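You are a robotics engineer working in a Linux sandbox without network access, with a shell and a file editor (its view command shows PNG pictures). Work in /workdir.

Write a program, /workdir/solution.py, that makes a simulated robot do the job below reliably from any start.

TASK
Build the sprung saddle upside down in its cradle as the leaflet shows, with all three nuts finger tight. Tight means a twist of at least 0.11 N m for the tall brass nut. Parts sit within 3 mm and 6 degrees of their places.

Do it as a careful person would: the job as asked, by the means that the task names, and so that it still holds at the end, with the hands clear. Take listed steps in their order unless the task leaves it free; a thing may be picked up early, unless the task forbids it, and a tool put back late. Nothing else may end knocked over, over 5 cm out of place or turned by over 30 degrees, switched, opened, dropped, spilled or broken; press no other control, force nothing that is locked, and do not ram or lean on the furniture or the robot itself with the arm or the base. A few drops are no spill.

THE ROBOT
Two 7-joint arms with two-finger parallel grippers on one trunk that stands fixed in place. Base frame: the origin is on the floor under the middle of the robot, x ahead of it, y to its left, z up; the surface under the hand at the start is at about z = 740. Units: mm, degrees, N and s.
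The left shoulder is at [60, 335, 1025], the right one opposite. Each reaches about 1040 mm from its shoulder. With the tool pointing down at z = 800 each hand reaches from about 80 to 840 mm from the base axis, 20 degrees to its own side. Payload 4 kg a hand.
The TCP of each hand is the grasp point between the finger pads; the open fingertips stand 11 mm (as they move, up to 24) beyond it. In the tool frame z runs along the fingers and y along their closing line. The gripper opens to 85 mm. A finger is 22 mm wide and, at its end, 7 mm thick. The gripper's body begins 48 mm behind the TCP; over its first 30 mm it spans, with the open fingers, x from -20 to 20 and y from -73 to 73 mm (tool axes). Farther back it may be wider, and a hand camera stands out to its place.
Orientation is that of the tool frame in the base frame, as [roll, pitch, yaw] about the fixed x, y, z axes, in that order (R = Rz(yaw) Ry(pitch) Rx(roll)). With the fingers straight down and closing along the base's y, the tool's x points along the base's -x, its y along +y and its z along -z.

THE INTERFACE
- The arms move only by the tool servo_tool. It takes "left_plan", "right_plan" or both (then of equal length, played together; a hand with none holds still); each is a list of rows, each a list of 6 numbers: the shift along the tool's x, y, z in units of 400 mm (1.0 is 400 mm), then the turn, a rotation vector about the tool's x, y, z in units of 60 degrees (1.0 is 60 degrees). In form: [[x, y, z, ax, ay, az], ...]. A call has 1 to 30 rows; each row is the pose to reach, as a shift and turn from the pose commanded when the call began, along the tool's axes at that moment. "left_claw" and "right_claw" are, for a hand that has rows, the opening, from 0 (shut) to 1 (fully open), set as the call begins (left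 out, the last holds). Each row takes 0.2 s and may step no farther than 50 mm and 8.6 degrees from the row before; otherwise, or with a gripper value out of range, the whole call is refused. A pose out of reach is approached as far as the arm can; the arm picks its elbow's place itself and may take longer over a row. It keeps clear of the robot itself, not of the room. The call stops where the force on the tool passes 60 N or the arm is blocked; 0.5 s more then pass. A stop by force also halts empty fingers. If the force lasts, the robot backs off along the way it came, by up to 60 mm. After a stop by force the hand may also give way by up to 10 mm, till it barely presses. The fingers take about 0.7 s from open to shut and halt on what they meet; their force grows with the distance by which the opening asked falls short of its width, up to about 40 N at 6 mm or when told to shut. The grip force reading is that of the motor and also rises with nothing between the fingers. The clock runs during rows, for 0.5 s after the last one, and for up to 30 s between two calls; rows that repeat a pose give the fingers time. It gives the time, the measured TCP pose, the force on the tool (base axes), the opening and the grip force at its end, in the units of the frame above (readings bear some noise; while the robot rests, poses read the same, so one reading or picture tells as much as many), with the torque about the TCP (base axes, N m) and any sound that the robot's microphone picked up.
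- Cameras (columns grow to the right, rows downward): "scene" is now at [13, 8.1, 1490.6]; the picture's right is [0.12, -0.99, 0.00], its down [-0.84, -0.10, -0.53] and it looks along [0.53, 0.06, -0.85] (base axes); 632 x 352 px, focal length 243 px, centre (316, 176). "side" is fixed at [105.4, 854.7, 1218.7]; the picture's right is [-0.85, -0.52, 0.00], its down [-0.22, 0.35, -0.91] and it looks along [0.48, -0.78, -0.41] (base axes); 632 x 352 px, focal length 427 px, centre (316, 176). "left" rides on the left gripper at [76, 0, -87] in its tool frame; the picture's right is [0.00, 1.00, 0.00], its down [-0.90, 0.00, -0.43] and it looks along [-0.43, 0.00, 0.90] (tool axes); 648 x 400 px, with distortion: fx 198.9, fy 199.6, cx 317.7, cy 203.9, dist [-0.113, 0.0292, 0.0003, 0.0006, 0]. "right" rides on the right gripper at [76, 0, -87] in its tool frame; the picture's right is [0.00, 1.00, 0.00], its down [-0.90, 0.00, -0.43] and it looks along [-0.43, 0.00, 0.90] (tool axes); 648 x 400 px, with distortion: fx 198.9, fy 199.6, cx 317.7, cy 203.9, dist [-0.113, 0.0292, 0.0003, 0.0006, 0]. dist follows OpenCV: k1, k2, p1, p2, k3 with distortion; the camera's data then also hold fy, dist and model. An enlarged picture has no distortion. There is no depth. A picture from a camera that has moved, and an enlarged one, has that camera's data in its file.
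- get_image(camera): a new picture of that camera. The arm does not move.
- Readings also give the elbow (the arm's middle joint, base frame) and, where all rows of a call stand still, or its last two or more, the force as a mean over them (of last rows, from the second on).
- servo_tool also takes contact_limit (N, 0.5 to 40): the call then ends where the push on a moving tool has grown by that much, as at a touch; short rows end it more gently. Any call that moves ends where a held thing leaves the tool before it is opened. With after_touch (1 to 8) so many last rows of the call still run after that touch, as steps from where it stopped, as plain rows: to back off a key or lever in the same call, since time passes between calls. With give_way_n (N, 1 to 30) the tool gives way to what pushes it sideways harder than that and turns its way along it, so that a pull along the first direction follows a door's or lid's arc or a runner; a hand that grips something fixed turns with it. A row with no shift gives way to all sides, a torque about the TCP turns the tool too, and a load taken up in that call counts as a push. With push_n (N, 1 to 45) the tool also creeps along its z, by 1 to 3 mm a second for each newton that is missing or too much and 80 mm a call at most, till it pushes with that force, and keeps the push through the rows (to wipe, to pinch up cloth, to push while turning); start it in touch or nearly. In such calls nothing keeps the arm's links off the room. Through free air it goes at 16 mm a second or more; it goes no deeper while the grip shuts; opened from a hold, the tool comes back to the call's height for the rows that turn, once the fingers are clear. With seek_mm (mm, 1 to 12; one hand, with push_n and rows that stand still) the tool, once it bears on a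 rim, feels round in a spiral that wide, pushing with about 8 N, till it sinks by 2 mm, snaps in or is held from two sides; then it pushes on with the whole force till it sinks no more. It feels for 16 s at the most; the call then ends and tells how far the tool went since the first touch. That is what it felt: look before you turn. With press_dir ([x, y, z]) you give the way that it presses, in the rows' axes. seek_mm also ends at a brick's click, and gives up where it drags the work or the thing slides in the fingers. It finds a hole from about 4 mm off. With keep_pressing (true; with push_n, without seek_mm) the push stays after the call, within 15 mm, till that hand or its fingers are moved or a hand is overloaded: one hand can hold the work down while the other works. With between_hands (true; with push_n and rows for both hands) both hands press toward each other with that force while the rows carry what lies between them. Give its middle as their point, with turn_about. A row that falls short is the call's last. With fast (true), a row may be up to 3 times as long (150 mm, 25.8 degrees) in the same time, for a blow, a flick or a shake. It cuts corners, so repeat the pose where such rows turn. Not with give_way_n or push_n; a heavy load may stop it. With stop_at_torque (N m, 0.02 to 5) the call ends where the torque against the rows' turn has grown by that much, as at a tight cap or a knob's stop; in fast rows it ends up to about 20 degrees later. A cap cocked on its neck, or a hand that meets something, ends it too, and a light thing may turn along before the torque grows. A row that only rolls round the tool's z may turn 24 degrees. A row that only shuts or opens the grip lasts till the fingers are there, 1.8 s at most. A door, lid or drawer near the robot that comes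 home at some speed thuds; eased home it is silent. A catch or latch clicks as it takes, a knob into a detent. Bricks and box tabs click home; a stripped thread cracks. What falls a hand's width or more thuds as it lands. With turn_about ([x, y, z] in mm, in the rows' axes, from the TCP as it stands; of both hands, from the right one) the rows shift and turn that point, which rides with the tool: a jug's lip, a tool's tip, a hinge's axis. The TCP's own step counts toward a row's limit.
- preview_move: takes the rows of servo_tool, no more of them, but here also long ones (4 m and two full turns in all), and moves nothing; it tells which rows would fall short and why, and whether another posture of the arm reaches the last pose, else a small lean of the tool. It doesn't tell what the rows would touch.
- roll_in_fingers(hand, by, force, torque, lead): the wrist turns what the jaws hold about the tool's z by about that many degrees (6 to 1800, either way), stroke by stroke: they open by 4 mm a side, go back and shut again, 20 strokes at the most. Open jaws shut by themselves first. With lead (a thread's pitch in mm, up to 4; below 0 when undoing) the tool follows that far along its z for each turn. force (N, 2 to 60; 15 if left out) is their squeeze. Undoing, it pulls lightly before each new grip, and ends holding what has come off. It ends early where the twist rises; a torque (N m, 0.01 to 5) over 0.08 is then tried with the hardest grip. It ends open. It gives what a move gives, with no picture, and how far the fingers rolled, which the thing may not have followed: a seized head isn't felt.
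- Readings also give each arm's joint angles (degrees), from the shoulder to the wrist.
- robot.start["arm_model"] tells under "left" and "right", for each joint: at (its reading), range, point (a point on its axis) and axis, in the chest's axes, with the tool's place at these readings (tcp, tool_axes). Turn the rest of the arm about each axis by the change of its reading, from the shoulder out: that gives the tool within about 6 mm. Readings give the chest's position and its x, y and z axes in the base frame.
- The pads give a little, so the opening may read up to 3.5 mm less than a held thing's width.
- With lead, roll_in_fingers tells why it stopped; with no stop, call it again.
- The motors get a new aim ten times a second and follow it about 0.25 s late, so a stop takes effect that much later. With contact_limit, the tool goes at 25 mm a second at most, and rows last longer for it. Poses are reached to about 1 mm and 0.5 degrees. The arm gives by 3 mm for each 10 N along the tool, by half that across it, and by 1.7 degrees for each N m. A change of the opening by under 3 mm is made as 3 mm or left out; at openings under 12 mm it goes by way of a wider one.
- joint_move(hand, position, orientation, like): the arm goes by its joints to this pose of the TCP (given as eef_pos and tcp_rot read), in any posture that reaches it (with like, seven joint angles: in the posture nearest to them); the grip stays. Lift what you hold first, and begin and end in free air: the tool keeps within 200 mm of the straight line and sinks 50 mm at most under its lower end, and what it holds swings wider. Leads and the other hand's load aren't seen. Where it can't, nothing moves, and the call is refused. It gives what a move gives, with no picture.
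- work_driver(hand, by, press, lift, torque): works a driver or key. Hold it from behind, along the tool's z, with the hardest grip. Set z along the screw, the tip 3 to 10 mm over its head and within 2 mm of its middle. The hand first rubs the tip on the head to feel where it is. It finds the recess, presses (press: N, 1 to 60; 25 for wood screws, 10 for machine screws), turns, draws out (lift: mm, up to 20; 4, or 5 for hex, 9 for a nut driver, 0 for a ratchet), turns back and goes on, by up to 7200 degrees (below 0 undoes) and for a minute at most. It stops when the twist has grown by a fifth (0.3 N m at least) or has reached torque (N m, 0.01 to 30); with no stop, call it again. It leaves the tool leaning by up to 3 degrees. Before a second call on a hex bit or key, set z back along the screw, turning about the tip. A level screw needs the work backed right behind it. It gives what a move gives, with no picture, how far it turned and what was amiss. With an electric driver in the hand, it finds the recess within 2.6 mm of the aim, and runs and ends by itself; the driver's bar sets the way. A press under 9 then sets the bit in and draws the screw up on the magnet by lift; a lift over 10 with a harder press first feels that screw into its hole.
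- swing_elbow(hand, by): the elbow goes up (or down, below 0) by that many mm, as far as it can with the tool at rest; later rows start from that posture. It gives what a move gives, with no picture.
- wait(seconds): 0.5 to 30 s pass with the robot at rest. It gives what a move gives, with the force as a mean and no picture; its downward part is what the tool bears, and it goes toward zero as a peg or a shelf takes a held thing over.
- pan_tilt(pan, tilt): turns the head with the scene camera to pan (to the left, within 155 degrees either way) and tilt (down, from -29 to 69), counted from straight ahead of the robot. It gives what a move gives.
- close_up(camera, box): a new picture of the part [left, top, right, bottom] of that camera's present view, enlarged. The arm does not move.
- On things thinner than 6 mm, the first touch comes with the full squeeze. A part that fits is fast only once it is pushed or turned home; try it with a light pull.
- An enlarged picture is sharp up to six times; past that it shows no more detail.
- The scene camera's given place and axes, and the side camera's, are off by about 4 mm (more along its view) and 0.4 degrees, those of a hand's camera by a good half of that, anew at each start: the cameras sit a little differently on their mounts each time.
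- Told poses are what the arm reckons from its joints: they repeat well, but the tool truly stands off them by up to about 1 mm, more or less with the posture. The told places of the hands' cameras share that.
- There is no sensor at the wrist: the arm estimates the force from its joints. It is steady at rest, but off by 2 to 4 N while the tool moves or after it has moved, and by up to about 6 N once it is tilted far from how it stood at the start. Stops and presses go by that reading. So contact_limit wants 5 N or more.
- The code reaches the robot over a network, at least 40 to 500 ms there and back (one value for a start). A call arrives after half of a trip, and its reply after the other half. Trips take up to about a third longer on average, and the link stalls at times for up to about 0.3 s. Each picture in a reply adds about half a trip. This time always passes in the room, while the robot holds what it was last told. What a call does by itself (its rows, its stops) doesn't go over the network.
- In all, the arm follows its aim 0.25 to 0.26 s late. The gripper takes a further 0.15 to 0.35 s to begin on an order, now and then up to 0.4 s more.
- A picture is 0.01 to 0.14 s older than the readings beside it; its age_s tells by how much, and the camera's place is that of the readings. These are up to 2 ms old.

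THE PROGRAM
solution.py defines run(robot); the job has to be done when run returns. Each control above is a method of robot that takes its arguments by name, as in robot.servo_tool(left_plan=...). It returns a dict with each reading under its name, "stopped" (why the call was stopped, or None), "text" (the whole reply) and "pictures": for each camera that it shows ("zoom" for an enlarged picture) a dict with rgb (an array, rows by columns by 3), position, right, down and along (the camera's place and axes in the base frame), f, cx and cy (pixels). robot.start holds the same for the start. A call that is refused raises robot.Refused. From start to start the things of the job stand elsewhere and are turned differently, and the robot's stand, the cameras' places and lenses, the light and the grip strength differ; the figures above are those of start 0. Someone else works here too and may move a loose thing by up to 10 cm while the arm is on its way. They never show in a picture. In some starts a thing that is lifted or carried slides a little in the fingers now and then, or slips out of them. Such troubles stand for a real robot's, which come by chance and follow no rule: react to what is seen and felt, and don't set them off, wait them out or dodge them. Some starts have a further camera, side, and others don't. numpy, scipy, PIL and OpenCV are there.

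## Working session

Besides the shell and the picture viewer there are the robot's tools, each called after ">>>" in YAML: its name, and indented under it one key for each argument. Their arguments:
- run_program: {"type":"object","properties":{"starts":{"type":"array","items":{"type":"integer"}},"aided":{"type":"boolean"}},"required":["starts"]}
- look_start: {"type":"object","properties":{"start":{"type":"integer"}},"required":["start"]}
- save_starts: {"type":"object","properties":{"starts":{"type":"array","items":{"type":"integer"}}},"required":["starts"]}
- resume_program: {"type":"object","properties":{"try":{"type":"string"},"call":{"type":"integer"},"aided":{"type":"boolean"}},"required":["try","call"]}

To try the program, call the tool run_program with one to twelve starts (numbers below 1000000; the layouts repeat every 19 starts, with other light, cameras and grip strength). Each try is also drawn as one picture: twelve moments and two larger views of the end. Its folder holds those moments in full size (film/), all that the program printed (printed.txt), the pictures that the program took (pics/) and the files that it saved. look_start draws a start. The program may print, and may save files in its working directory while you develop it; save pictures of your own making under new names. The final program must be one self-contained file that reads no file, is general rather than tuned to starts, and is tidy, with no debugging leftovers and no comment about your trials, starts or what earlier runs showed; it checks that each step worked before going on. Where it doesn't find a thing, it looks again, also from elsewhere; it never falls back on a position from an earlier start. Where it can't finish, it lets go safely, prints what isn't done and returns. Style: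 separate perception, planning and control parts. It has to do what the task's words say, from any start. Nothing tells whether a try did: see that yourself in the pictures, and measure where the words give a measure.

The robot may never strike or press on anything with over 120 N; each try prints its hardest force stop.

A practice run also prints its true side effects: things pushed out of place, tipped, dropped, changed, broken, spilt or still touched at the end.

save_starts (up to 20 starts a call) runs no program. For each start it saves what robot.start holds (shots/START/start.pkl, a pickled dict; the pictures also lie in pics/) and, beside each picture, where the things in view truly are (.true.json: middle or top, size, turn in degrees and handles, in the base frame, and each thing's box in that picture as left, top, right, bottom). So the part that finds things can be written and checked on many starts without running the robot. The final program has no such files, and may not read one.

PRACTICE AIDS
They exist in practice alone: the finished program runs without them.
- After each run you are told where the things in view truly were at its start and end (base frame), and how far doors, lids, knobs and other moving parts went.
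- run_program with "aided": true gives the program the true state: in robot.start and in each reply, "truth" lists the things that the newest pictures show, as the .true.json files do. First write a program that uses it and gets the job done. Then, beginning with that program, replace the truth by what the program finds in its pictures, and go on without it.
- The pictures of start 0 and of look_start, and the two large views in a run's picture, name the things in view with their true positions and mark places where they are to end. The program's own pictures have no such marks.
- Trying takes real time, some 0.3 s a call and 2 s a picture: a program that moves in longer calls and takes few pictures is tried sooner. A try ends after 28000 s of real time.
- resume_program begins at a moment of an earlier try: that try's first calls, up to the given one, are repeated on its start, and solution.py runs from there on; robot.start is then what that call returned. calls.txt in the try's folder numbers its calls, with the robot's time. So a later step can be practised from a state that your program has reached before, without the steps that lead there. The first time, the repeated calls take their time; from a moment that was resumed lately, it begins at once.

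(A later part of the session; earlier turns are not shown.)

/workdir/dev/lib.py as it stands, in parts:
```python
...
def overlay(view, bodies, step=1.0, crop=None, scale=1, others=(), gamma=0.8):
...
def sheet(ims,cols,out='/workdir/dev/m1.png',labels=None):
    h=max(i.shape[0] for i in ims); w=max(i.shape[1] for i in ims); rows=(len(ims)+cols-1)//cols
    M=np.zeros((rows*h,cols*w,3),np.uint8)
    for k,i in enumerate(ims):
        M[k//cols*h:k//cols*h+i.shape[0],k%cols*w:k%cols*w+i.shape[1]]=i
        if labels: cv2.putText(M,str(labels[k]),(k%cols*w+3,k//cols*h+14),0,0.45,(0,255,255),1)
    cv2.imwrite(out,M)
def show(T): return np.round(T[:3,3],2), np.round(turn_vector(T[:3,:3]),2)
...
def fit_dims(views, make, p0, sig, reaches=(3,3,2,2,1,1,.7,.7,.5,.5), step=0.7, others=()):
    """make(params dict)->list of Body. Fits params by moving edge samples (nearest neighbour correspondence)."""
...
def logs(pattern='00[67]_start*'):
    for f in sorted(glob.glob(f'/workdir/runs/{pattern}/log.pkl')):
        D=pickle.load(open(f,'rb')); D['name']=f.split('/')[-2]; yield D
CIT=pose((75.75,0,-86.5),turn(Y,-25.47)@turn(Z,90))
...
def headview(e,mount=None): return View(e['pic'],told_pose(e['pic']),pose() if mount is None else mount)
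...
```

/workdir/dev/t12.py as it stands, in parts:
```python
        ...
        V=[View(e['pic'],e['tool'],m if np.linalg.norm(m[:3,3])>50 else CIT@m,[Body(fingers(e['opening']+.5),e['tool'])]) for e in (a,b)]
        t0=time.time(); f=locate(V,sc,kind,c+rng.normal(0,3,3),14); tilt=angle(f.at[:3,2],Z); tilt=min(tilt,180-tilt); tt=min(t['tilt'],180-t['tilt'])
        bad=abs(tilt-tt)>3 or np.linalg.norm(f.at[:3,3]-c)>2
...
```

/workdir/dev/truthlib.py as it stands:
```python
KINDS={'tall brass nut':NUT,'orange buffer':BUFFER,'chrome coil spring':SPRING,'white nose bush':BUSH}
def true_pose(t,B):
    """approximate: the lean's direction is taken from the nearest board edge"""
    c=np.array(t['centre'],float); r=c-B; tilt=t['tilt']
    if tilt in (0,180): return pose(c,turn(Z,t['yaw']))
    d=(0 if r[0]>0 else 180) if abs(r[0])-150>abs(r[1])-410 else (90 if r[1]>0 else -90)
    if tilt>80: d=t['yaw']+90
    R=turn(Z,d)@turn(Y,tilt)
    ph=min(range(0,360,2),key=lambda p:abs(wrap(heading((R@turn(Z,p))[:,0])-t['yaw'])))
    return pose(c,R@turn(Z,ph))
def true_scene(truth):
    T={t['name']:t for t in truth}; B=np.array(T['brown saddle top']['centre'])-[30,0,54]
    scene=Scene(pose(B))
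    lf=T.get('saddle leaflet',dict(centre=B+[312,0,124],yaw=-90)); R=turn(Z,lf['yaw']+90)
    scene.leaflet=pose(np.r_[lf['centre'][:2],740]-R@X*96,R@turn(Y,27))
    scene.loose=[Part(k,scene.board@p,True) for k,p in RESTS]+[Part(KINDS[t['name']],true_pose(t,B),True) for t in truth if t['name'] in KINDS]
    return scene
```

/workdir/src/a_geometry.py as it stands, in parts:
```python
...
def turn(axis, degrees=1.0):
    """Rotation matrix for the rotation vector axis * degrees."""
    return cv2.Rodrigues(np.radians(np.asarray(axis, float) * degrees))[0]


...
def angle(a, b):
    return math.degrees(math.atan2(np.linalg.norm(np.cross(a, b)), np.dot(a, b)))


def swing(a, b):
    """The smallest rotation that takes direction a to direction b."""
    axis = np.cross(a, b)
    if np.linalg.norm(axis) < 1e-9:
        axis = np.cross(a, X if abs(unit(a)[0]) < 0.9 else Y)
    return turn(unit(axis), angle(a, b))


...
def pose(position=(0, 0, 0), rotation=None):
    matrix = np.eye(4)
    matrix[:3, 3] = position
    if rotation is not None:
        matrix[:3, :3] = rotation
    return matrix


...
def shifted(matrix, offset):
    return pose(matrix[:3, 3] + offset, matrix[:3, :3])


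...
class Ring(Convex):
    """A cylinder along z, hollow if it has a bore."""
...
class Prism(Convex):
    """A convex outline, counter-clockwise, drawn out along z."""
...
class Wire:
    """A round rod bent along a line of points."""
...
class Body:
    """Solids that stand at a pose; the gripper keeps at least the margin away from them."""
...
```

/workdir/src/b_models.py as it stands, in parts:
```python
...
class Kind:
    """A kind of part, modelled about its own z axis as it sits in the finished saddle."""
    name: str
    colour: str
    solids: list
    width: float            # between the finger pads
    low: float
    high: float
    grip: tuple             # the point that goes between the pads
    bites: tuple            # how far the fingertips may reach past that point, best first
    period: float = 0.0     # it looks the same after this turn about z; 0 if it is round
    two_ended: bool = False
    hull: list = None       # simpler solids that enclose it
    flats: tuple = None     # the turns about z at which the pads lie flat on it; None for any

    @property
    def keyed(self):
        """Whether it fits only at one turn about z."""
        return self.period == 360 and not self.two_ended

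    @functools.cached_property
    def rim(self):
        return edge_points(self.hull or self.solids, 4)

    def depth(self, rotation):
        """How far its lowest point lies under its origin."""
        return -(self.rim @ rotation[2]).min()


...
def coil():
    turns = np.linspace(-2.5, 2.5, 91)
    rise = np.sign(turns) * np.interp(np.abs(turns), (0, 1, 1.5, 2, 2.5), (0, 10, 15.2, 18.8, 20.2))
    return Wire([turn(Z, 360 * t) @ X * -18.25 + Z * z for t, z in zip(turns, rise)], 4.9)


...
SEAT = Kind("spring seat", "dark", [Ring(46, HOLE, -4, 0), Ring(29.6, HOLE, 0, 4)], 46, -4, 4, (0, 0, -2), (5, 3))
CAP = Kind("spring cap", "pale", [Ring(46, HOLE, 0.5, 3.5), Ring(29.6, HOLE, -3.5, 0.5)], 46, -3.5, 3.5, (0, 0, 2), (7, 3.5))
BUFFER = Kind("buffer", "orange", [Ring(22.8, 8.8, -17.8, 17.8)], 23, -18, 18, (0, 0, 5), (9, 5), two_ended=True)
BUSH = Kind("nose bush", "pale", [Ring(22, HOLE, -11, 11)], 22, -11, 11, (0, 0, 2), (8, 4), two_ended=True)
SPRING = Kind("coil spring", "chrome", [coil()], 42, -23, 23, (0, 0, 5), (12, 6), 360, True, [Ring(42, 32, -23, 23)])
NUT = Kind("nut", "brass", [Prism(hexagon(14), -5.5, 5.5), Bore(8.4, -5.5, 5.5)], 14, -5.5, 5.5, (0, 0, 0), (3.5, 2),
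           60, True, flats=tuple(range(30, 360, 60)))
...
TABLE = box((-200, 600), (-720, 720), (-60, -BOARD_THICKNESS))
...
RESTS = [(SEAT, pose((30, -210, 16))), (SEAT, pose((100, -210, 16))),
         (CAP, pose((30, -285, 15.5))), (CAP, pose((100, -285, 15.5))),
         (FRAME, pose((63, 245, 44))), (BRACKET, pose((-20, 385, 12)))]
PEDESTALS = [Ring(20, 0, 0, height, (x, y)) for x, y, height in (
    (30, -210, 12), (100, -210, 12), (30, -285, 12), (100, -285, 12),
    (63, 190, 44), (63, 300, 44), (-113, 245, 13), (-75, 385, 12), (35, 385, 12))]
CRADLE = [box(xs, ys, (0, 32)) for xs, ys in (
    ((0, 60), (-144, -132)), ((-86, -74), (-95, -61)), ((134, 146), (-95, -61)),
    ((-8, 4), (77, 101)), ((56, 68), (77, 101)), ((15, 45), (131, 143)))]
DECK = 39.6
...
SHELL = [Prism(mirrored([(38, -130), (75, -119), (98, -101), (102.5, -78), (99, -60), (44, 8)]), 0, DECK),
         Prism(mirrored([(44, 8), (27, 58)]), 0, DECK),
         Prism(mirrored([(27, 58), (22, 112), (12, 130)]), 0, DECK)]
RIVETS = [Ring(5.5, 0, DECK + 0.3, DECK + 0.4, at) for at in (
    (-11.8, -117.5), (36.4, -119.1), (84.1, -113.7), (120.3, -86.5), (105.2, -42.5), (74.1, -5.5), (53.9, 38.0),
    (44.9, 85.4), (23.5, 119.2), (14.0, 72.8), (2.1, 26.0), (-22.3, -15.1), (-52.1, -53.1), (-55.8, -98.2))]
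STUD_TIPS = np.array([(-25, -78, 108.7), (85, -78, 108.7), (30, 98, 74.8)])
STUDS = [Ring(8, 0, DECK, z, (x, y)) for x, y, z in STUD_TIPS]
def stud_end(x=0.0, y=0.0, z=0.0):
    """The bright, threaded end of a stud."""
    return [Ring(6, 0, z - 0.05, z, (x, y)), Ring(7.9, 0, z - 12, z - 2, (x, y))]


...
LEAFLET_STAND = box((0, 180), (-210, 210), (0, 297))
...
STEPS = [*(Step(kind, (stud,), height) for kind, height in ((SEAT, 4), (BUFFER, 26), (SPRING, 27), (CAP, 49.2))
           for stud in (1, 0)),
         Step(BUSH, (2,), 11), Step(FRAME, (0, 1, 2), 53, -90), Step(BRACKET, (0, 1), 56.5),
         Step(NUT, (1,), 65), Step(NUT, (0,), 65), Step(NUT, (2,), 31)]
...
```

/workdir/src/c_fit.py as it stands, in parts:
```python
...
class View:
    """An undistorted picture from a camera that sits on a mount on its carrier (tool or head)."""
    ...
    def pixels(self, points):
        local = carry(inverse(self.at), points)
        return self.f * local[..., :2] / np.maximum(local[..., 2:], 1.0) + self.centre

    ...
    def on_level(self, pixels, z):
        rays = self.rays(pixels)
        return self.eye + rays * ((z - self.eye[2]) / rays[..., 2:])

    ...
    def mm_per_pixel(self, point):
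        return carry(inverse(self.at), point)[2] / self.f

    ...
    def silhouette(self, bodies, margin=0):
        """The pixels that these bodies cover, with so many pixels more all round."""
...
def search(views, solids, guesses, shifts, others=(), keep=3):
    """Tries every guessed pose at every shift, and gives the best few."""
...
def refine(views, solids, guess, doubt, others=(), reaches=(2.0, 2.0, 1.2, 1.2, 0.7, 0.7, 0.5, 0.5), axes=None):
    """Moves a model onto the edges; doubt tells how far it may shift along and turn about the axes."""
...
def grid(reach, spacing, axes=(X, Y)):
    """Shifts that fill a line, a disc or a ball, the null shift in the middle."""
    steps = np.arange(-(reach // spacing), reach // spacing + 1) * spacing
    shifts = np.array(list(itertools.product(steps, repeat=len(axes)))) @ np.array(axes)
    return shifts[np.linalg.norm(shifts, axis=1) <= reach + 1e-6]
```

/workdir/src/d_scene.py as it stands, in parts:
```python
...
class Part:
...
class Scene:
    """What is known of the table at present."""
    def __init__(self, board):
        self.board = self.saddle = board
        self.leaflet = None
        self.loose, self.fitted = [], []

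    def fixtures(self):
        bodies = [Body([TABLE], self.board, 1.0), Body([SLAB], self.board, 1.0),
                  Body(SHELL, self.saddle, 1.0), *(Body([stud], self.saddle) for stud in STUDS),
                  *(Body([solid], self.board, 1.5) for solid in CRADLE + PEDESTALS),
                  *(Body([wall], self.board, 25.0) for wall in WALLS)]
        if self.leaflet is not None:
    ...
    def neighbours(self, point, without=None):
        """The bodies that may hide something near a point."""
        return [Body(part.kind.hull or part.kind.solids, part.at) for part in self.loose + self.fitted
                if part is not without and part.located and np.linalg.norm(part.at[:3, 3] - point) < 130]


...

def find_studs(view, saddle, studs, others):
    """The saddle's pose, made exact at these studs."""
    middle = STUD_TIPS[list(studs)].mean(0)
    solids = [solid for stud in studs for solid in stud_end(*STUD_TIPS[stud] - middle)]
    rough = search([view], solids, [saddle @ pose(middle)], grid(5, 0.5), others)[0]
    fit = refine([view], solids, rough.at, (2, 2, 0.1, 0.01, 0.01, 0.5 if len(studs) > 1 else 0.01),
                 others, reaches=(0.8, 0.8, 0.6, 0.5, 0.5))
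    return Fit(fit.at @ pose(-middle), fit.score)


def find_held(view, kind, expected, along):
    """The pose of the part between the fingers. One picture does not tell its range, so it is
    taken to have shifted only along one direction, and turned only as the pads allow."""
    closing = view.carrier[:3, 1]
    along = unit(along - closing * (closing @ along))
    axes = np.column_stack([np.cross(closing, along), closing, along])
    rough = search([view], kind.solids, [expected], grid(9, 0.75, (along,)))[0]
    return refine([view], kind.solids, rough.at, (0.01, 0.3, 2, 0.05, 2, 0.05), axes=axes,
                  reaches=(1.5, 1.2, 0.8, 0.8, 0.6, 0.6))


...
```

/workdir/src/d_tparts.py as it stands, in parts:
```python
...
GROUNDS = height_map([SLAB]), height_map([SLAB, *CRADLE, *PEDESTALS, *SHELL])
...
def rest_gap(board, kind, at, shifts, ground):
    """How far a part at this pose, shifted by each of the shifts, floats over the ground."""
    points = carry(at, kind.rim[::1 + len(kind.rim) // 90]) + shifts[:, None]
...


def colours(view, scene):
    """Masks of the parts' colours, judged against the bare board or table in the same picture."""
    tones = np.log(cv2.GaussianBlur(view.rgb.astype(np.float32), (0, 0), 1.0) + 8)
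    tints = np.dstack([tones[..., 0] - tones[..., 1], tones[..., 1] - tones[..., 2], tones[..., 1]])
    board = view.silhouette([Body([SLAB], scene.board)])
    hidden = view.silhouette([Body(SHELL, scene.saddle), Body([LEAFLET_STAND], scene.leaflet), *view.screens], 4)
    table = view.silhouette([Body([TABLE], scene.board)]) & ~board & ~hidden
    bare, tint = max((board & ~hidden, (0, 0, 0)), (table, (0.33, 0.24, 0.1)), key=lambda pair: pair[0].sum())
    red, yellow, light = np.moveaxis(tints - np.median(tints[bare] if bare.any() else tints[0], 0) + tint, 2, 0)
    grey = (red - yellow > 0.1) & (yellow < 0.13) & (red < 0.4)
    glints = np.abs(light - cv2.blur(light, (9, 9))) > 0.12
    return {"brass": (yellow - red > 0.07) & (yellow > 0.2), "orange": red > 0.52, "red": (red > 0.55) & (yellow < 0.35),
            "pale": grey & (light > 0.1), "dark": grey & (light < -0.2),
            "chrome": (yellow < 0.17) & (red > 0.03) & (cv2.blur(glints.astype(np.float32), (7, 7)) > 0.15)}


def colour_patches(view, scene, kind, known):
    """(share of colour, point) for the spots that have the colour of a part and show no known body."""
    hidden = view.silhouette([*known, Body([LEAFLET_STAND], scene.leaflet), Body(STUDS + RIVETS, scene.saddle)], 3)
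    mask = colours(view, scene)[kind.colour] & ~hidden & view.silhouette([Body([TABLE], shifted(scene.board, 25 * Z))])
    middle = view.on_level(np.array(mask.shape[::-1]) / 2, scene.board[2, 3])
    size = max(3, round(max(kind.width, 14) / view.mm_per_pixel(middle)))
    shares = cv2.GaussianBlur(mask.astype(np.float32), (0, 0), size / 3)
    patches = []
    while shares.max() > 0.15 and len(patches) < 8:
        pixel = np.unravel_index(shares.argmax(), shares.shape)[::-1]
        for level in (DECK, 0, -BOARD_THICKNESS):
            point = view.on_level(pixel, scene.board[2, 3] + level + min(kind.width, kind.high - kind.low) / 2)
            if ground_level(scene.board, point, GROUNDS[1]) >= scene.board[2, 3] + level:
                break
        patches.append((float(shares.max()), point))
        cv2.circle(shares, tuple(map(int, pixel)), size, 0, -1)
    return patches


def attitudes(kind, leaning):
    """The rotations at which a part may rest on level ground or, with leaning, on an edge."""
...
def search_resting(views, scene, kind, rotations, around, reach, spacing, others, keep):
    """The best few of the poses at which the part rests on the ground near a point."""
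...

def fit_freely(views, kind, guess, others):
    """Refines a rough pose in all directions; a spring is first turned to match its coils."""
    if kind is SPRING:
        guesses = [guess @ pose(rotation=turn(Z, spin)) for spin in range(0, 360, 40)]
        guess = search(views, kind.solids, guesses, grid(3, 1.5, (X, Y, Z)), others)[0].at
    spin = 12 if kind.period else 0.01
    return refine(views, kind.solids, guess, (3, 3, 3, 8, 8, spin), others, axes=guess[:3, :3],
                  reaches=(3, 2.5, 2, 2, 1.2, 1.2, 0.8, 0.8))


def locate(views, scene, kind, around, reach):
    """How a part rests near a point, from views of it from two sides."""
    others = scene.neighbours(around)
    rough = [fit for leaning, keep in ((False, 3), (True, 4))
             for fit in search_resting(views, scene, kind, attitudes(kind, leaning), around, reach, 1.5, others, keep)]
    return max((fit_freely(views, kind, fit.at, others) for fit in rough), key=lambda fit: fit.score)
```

View /workdir/dev/m1.png

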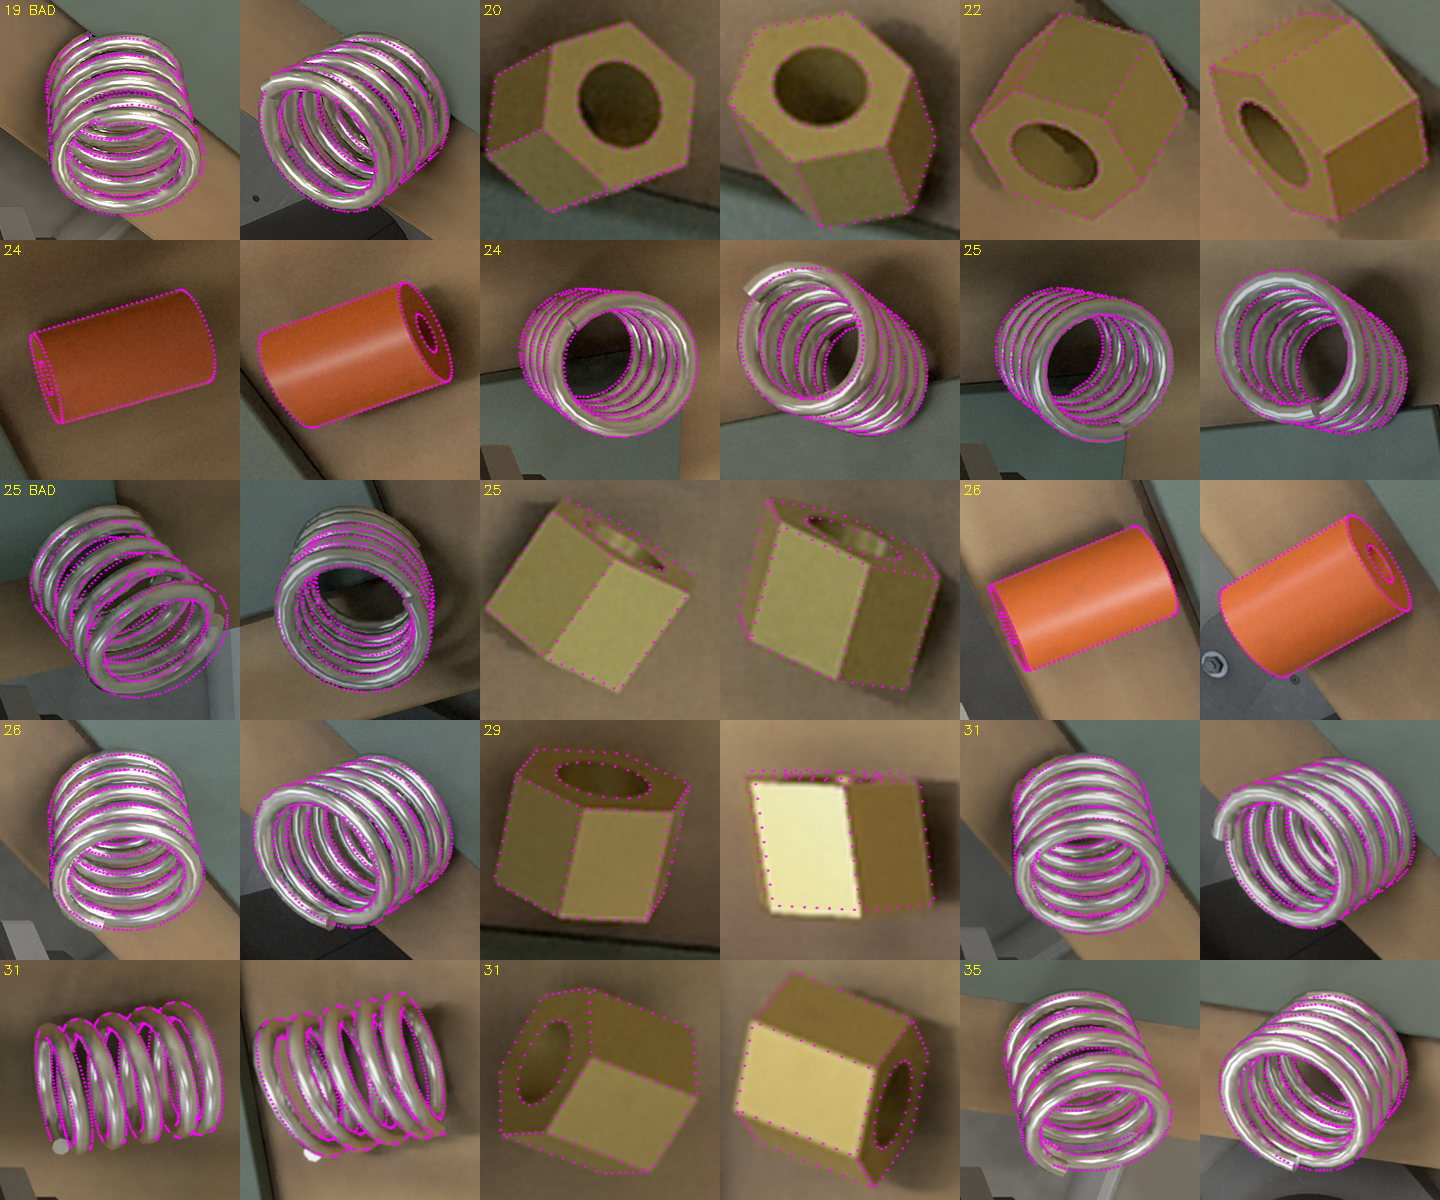

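```bash
cd /workdir/dev; cat > t9.py <<'E'
exec(open('lib.py').read())
M=pickle.load(open('mounts.pkl','rb'))
D=[D for D in logs('007_start31')][0]; m=M[(D['name'],'right')][0]; m=m if np.linalg.norm(m[:3,3])>50 else CIT@m
sc=true_scene(D['truth']); sc.loose=[]
P=[e for e in D['log'] if e['tag']=='part' and e['thing']['tilt']==90 and 'coil' in e['thing']['name']]
V=[View(e['pic'],e['tool'],m) for e in P]; print(P[0]['thing'])
f=locate(V,sc,SPRING,np.array(P[0]['thing']['centre']),8)
def helix(p):
    t=np.linspace(-p['n'],p['n'],91); rise=np.sign(t)*np.interp(np.abs(t),(0,1,1.5,2,2.5,3),(0,p['a'],p['b'],p['c'],p['d'],2*p['d']-p['c']))
    return Wire([turn(Z,360*a)@X*-p['R']+Z*z for a,z in zip(t,rise)],p['w'])
best=None
for spin in range(-60,61,30):
    at=f.at@pose(rotation=turn(Z,spin))
    mk=lambda p:[Body([helix(p)],at@pose((p['x'],p['y'],p['z']),turn((p['rx'],p['ry'],p['rz']))))]
    p0=dict(n=2.5,a=10,b=15.2,c=18.8,d=20.2,R=18.25,w=4.9,x=0,y=0,z=0,rx=0,ry=0,rz=0)
    p=fit_dims(V,mk,p0,dict(a=2,b=2,c=2,d=2,R=.5,w=.5,x=2,y=2,z=2,rx=3,ry=3,rz=20),reaches=(2,2,1.5,1.5,1,1,.7,.7,.5,.5),step=1.5)
    s=refine(V,mk(p)[0].solids,mk(p)[0].at,(.1,)*6,reaches=(.5,)).score
    if best is None or s>best[0]: best=(s,mk(p))
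c=f.at[:3,3]
sheet([overlay(v,b,step=1.5,crop=(c,34),scale=600) for v in V for b in ([],best[1])],2)
E
python3 t9.py
```

```text
{'name': 'chrome coil spring', 'centre': [501.0, -308.0, 760.0], 'size': [42.0, 42.0, 46.0], 'yaw': -166.0, 'tilt': 90, 'foot_top_z': [735.0, 786.0]}
score 0.2605304224704348 {'a': 10.0, 'b': 15.25, 'c': 19.09, 'd': 20.01, 'R': 18.17, 'w': 5.16, 'x': 0.18, 'y': -0.35, 'z': -0.33, 'rx': 0.28, 'ry': -0.33, 'rz': -0.79}
score 0.3663443858311325 {'a': 10.07, 'b': 15.82, 'c': 19.11, 'd': 20.5, 'R': 18.42, 'w': 4.89, 'x': 0.1, 'y': -0.21, 'z': -0.52, 'rx': 0.73, 'ry': 0.33, 'rz': 4.52}
score 0.41034721570530747 {'a': 10.13, 'b': 15.85, 'c': 19.17, 'd': 20.16, 'R': 18.38, 'w': 5.07, 'x': -0.04, 'y': -0.51, 'z': -0.03, 'rx': 0.52, 'ry': -0.16, 'rz': -2.17}
score 0.33294981041790134 {'a': 10.16, 'b': 15.55, 'c': 19.21, 'd': 20.24, 'R': 18.5, 'w': 4.95, 'x': 0.31, 'y': -0.03, 'z': 0.14, 'rx': 0.26, 'ry': 0.4, 'rz': -11.29}
score 0.2688908610630527 {'a': 9.78, 'b': 15.25, 'c': 18.74, 'd': 20.22, 'R': 18.36, 'w': 4.53, 'x': -0.39, 'y': -0.04, 'z': 0.18, 'rx': 0.32, 'ry': 0.45, 'rz': 5.43}
```

View /workdir/dev/m1.png

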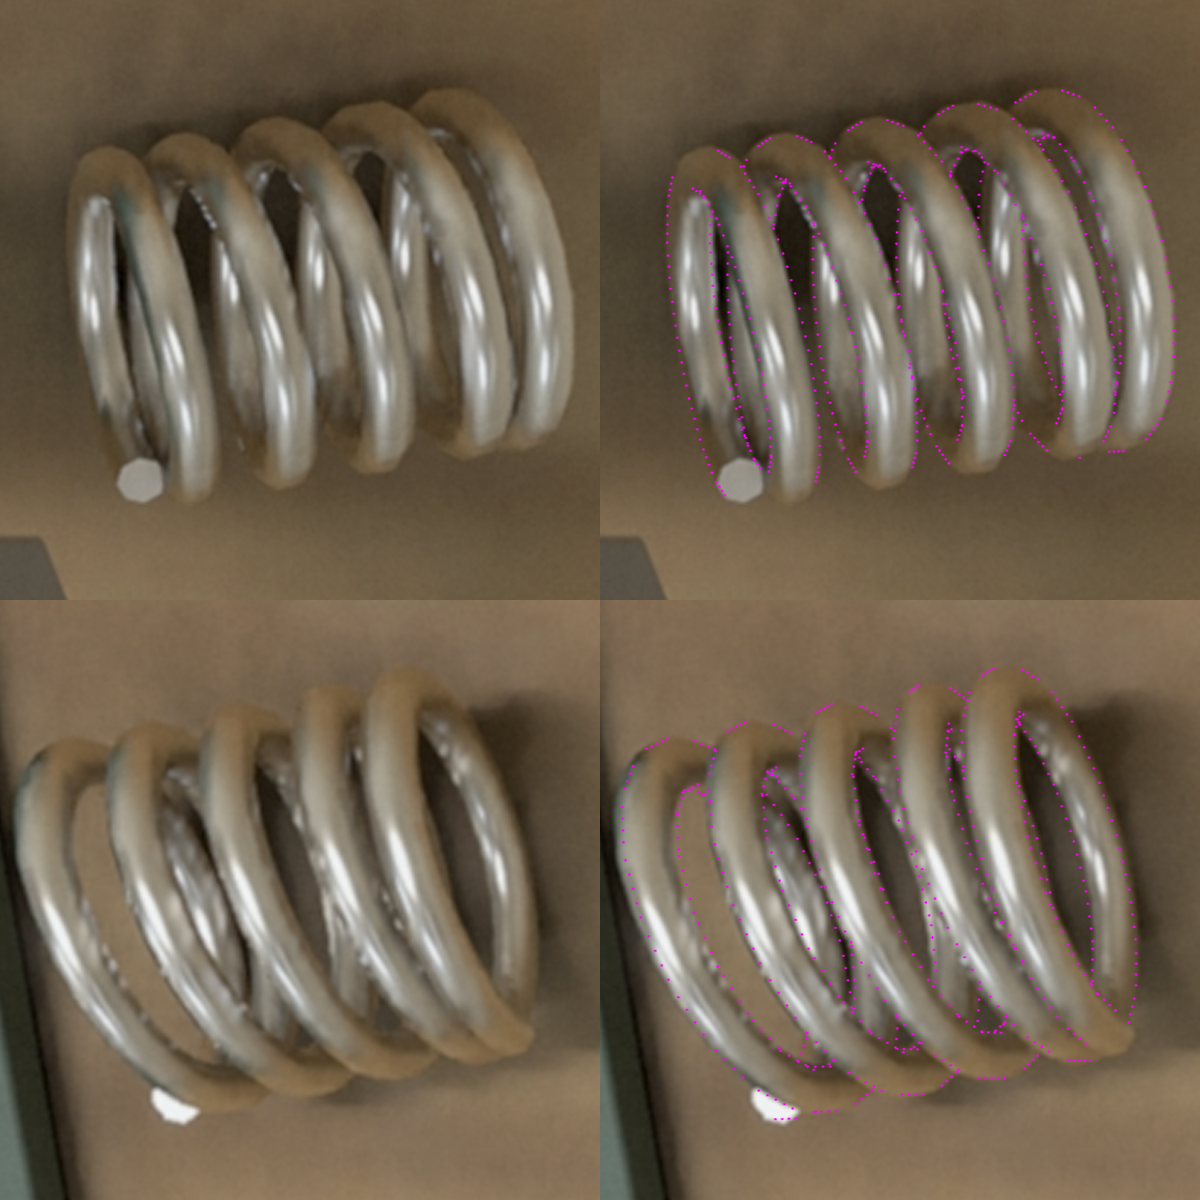

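```bash
cd /workdir; python3 - <<'E'
import re
# ---- models
s=open('src/b_models.py').read()
s=s.replace("np.interp(np.abs(turns), (0, 1, 1.5, 2, 2.5), (0, 10, 15.2, 18.8, 20.2))","np.interp(np.abs(turns), (0, 1.75, 2.5), (0, 18.3, 20.4))").replace("* -18.25 + Z * z for t, z in zip(turns, rise)], 4.9)","* -18.4 + Z * z for t, z in zip(turns, rise)], 5)")
s=s.replace("RIVETS = [Ring(5.5","DECK_TOP = [Prism(solid.corners[:, :2], DECK - 0.1, DECK) for solid in SHELL]\nRIVETS = [Ring(5.5")
open('src/b_models.py','w').write(s)

# ---- scene
s=open('src/d_scene.py').read()
s=s.replace("self.board = self.saddle = board","self.board = board").replace("self.saddle","self.board")
s=s.replace("        self.loose, self.fitted = [], []\n","""        self.loose, self.fitted = [], []
        self.mistaken = []      # parts that seemed to be there from afar, but not from near by

    def missing(self, kind):
        \"\"\"How many parts of a kind are neither fitted nor known to lie somewhere.\"\"\"
        return sum(step.kind is kind for step in STEPS) - sum(part.kind is kind for part in self.loose + self.fitted)
""")
a=s.index("def find_studs"); b=s.index("def find_held")
s=s[:a]+'''def find_studs(views, board, studs, others):
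    """The board's pose, made exact at these studs."""
    middle = STUD_TIPS[list(studs)].mean(0)
    solids = [solid for stud in studs for solid in stud_end(*STUD_TIPS[stud] - middle)]
    rough = search(views, solids, [board @ pose(middle)], grid(6, 0.5), others)[0]
    fit = refine(views, solids, rough.at, (2, 2, 0.1, 0.01, 0.01, 0.5 if len(studs) > 1 else 0.01),
                 others, reaches=(0.8, 0.8, 0.6, 0.5, 0.5))
    return Fit(fit.at @ pose(-middle), fit.score)


def find_again(view, part, others):
    """The exact pose of a part that still rests about where it was."""
    kind = part.kind
    rough = search([view], kind.solids, [part.at], grid(5, 0.5), others)[0]
    spin = 0.5 if kind.keyed or part.tilt > 0 else 5
    return refine([view], kind.solids, rough.at, (2, 2, 0.01, 0.01, 0.01, spin), others, reaches=(1, 1, 0.7, 0.7, 0.5))


def find_fitted(view, kind, place, highest, others):
    """The pose of a part on its stud, at its place or up to so far over it."""
    guesses = [place @ pose(rotation=turn(Z, spin)) for spin in spins(kind)]
    shifts = np.array([aside + Z * z for aside in grid(0.7, 0.7) for z in np.arange(-2, highest, 0.7)])
    rough = search([view], kind.solids, guesses, shifts, others)[0]
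    return refine([view], kind.solids, rough.at, (0.1, 0.1, 2, 0.3, 0.3, 0.3 if kind.keyed else 8), others,
                  reaches=(1.2, 1, 0.8, 0.8, 0.6))


def spins(kind):
    """The turns about its axis at which to look for a part."""
    return [0] if kind.keyed or not kind.period else np.arange(0, kind.period, 15 if kind is NUT else 40)


'''+s[b:]
open('src/d_scene.py','w').write(s)

s=open('src/d_tparts.py').read()
s=s.replace("scene.saddle","scene.board")
s=s.replace('''    hidden = view.silhouette([*known, Body([LEAFLET_STAND], scene.leaflet), Body(STUDS + RIVETS, scene.board)], 3)
    mask = colours(view, scene)[kind.colour] & ~hidden & view.silhouette([Body([TABLE], shifted(scene.board, 25 * Z))])
''','''    mask = masks[kind.colour] & ~view.silhouette(known, 3)
''').replace("def colour_patches(view, scene, kind, known):","def colour_patches(view, masks, scene, kind, known):")
s=s.replace("shares.max() > 0.15 and len(patches) < 8","shares.max() > 0.2 and len(patches) < 4")
s=s.replace('''def colour_patches(''','''def open_ground(view, scene):
    """The pixels in which a loose part would stand out against table, board or deck."""
    def covered(solids, margin_mm, at=scene.board):
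        return view.silhouette([Body(solids, at)], round(margin_mm / view.mm_per_pixel(centre)))

    centre = view.on_level(np.array(view.rgb.shape[1::-1]) / 2, scene.board[2, 3])
    ground = covered([TABLE], 0, shifted(scene.board, 25 * Z)) & ~covered(SHELL + CRADLE + PEDESTALS, 4)
    return ((ground | covered(DECK_TOP, -9)) & ~covered(STUDS + RIVETS, 2) & ~covered([LEAFLET_STAND], 12, scene.leaflet)
            & ~view.silhouette(view.screens, 4))


def colour_patches(''')
a=s.index("def fit_freely")
s=s[:a]+'''def fit_freely(views, kind, guess, others):
    """Refines a rough pose in all directions; a spring is first turned to match its coils."""
    if kind is SPRING:
        for turns in ([Z * spin for spin in spins(kind)], [*grid(6, 4), 15 * Z, -15 * Z], grid(3, 2)):
            guesses = [guess @ pose(rotation=turn(by)) for by in turns]
            guess = search(views, kind.solids, guesses, grid(3, 1.2, (X, Y, Z)), others)[0].at
    return refine(views, kind.solids, guess, (3, 3, 3, 8, 8, 12 if kind.period else 0.01), others, axes=guess[:3, :3],
                  reaches=(1.2, 0.8, 0.8) if kind is SPRING else (3, 2.5, 2, 2, 1.2, 1.2, 0.8, 0.8))


def set_level(scene, kind, at):
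    """A pose that is about upright, made exactly upright and flat on the ground."""
    if kind.two_ended and at[2, 2] < 0:
        at = at @ pose(rotation=turn(X, 180))
    if angle(at[:3, 2], Z) > 6:
        return at
    at = pose(at[:3, 3], swing(at[:3, 2], Z) @ at[:3, :3])
    gap = min((rest_gap(scene.board, kind, at, np.zeros((1, 3)), ground)[0] for ground in GROUNDS), key=abs)
    return shifted(at, -Z * gap) if abs(gap) < 2.5 else at


def colour_share(view, scene, body, colour):
    """How much of a body's silhouette has this colour."""
    inside = view.silhouette([body], -1) & ~view.silhouette(view.screens)
    return (colours(view, scene)[colour] & inside).sum() / (inside.sum() + 1)


def locate(views, scene, part, reach):
    """How a part rests near where it was last seen, from views of it from two sides."""
    kind, around = part.kind, part.at[:3, 3]
    others = scene.neighbours(around, without=part)
    rough = [fit for leaning, keep in ((False, 2), (True, 3))
             for fit in search_resting(views, scene, kind, attitudes(kind, leaning), around, reach, 1.5, others, keep)]
    best = max((fit_freely(views, kind, fit.at, others) for fit in rough), key=lambda fit: fit.score)
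    return Fit(set_level(scene, kind, best.at), best.score)


def best_view(views, point):
    """The view that has a point nearest to its middle."""
    return min(views, key=lambda view: np.abs(view.pixels(point) / view.rgb.shape[1::-1] - 0.5).max())


def spot_parts(views, scene):
    """Adds to the scene the missing parts that these views from afar show."""
    for kind, rest in RESTS:
        at = scene.board @ rest
        taken = any(np.linalg.norm(part.at[:3, 3] - at[:3, 3]) < 10 for part in scene.loose + scene.mistaken)
        if scene.missing(kind) and not taken:
            if search([best_view(views, at[:3, 3])], kind.solids, [at], grid(4, 1))[0].score > 0.3:
                scene.loose.append(Part(kind, at, located=True))
    grounds = [open_ground(view, scene) for view in views]
    masks = [{colour: mask & ground for colour, mask in colours(view, scene).items()} for view, ground in zip(views, grounds)]
    for kind in (SPRING, BUFFER, CAP, SEAT, BUSH, NUT):
        if not scene.missing(kind):
            continue
        known = [part.envelope for part in scene.loose + scene.fitted]
        patches = [(share, point, view) for view, mask in zip(views, masks)
                   for share, point in colour_patches(view, mask, scene, kind, known)]
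        sightings = []
        for share, point, view in sorted(patches, key=lambda patch: -patch[0])[:10]:
            fit = search_resting([view], scene, kind, attitudes(kind, False), point, 5 + kind.width / 4, 1.5, (), 1)[0]
            sightings.append(Fit(fit.at, share * fit.score))
        for sighting in sorted(sightings, key=lambda fit: -fit.score):
            rivals = scene.loose + [part for part in scene.mistaken if part.kind is kind]
            apart = all(np.linalg.norm(part.at[:3, 3] - sighting.at[:3, 3]) > 0.4 * (kind.width + part.kind.width)
                        for part in rivals if not part.kind.keyed)
            if apart and scene.missing(kind) and sighting.score > 0.08:
                scene.loose.append(Part(kind, sighting.at))
'''
open('src/d_tparts.py','w').write(s)
s=open('src/d_scene.py').read()
s=s.replace('''    @property
    def body(self):
        return Body(self.kind.solids, self.at)
''','''    @property
    def envelope(self):
        return Body(self.kind.hull or self.kind.solids, self.at)
''').replace("return [Body(part.kind.hull or part.kind.solids, part.at) for part in self.loose + self.fitted\n                if part is not without and part.located","return [part.envelope for part in self.loose + self.fitted\n                if part is not without and part.located")
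open('src/d_scene.py','w').write(s)
s=open('src/e_plan.py').read()
s=s.replace("scene.saddle","scene.board")
open('src/e_plan.py','w').write(s)
E
cd dev; cat > t11.py <<'E'
exec(open('lib.py').read())
HM=pickle.load(open('headmounts.pkl','rb'))
_sr=search_resting; _s=search
for D in logs():
    tr=true_scene(D['truth']); sc=Scene(tr.board); m,sc.leaflet=HM[D['name']]; out=''
    V=[headview(e,m) for e in D['log'] if e['tag'] in('tile','board')]; t=time.time()
    out=' '.join('%.2f'%search([best_view(V,(sc.board@r)[:3,3])],k.solids,[sc.board@r],grid(4,1))[0].score for k,r in RESTS)+' empty '+' '.join('%.2f'%search([best_view(V,(sc.board@r)[:3,3]-[70,0,0])],k.solids,[shifted(sc.board@r,[-70,0,0])],grid(4,1))[0].score for k,r in RESTS[::2])
    V=V[1:]; sc.loose=tr.loose[:6]
    spot_parts(V,sc); out+=' |'
    for p in sc.loose[6:]:
        d,q=min(((np.linalg.norm(p.at[:3,3]-q.at[:3,3]),q) for q in tr.loose),key=lambda x:x[0])
        out+=f' {p.kind.name[:3]}:'+(f'{d:.0f}' if q.kind is p.kind and d<25 else 'X'+str((p.at[:3,3]-sc.board[:3,3]).round().tolist()))
    miss=[(q.kind.name,(q.at[:3,3]-sc.board[:3,3]).round().tolist()) for q in tr.loose if not any(p.kind is q.kind and np.linalg.norm(p.at[:3,3]-q.at[:3,3])<25 for p in sc.loose)]
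    print(D['name'][4:],out,miss or '','%.1f'%(time.time()-t))
E
python3 t11.py; sed -i 's/f=locate(V,sc,kind,c+rng.normal(0,3,3),14)/f=locate(V,sc,Part(kind,pose(c+rng.normal(0,3,3))),14)/' t12.py; python3 t12.py coi
```

```text
start21 0.58 0.59 0.83 0.89 0.74 0.73 empty 0.45 0.02 0.21 | coi:3 coi:8 buf:2 buf:1 nos:1 nut:1 nut:1 nut:2  2.4
start28 0.53 0.52 0.79 0.86 0.64 0.67 empty 0.08 0.01 0.19 | coi:2 coi:1 buf:1 buf:1 nos:1 nut:1 nut:1 nut:3  2.1
start19 0.50 0.54 0.81 0.88 0.64 0.71 empty 0.07 0.02 0.19 | coi:1 coi:7 buf:1 buf:1 nos:1 nut:1 nut:1 nut:1  2.2
start20 0.51 0.54 0.83 0.87 0.75 0.73 empty 0.03 0.02 0.23 | coi:2 coi:0 buf:1 buf:1 nos:0 nut:1 nut:1 nut:4  1.8
start22 0.54 0.56 0.83 0.88 0.69 0.72 empty 0.03 0.01 0.18 | coi:2 coi:0 buf:1 buf:1 nos:1 nut:1 nut:1 nut:4  2.0
start23 0.47 0.49 0.79 0.86 0.63 0.67 empty 0.12 0.04 0.19 | coi:1 coi:2 buf:0 buf:10 nos:0 nut:1 nut:1 nut:2  2.4
start24 0.58 0.62 0.83 0.88 0.71 0.73 empty 0.03 0.10 0.28 | coi:2 coi:6 buf:1 buf:1 nos:2 nut:1 nut:1 nut:1  2.3
start25 0.57 0.58 0.81 0.88 0.68 0.71 empty 0.04 0.01 0.21 | coi:14 coi:6 buf:1 buf:1 nos:0 nut:1 nut:1 nut:1  2.4
start26 0.46 0.52 0.79 0.86 0.65 0.66 empty 0.02 0.02 0.20 | coi:3 coi:4 buf:0 buf:1 nos:2 nut:1 nut:1 nut:1  2.2
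start29 0.58 0.56 0.81 0.88 0.68 0.69 empty 0.02 0.02 0.19 | coi:2 coi:1 buf:1 buf:1 nos:1 nut:1 nut:1 nut:1  2.6
start31 0.63 0.61 0.84 0.90 0.78 0.75 empty 0.04 0.05 0.30 | coi:3 coi:6 buf:0 buf:0 nos:0 nut:1 nut:1 nut:1  2.2
start35 0.50 0.55 0.79 0.84 0.65 0.70 empty 0.03 0.02 0.17 | coi:3 coi:6 buf:0 buf:1 nos:1 nut:1 nut:1 nut:1  2.6
start19 coil s 0.42 [-1.02  0.83 -0.7 ] tilt 17.9/20 1.9s 
start19 coil s 0.45 [0.34 0.01 0.  ] tilt 0.0/0 1.9s 
start20 coil s 0.36 [-0.67 -0.17  0.  ] tilt 0.0/0 1.8s 
start20 coil s 0.38 [ 0.39 -0.37  0.  ] tilt 0.0/0 1.6s 
start22 coil s 0.46 [ 0.47 -0.26  0.  ] tilt 0.0/0 1.6s 
start22 coil s 0.46 [-0.29 -0.08  0.  ] tilt 0.0/0 1.7s 
start23 coil s 0.35 [-0.65  0.71  0.12] tilt 7.9/0 1.6s BAD
start23 coil s 0.36 [ 0.62 -0.58  0.  ] tilt 0.0/0 1.6s 
start24 coil s 0.38 [0.04 0.79 1.26] tilt 9.0/0 1.8s BAD
start24 coil s 0.43 [ 0.23  0.12 -1.74] tilt 20.1/20 1.8s 
start25 coil s 0.41 [-0.09  0.84 -1.24] tilt 16.0/15 1.7s 
start25 coil s 0.35 [-0.72  0.23 -1.  ] tilt 20.2/22 1.6s 
start26 coil s 0.38 [-0.78 -0.69  0.09] tilt 17.7/19 1.6s 
start26 coil s 0.47 [-0.01  0.92  0.  ] tilt 0.0/0 1.9s 
start29 coil s 0.40 [ 1.   -0.44  0.  ] tilt 0.0/0 1.6s 
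start29 coil s 0.42 [0.68 0.15 0.  ] tilt 0.0/0 1.6s 
start31 coil s 0.37 [ 0.62 -1.73 -1.33] tilt 13.9/16 1.7s BAD
start31 coil s 0.42 [ 0.15  0.35 -0.18] tilt 89.8/90 1.6s 
start35 coil s 0.38 [-0.81 -0.3  -1.05] tilt 16.4/18 1.6s 
start35 coil s 0.39 [ 0.65 -0.   -1.17] tilt 10.9/0 1.8s BAD
```

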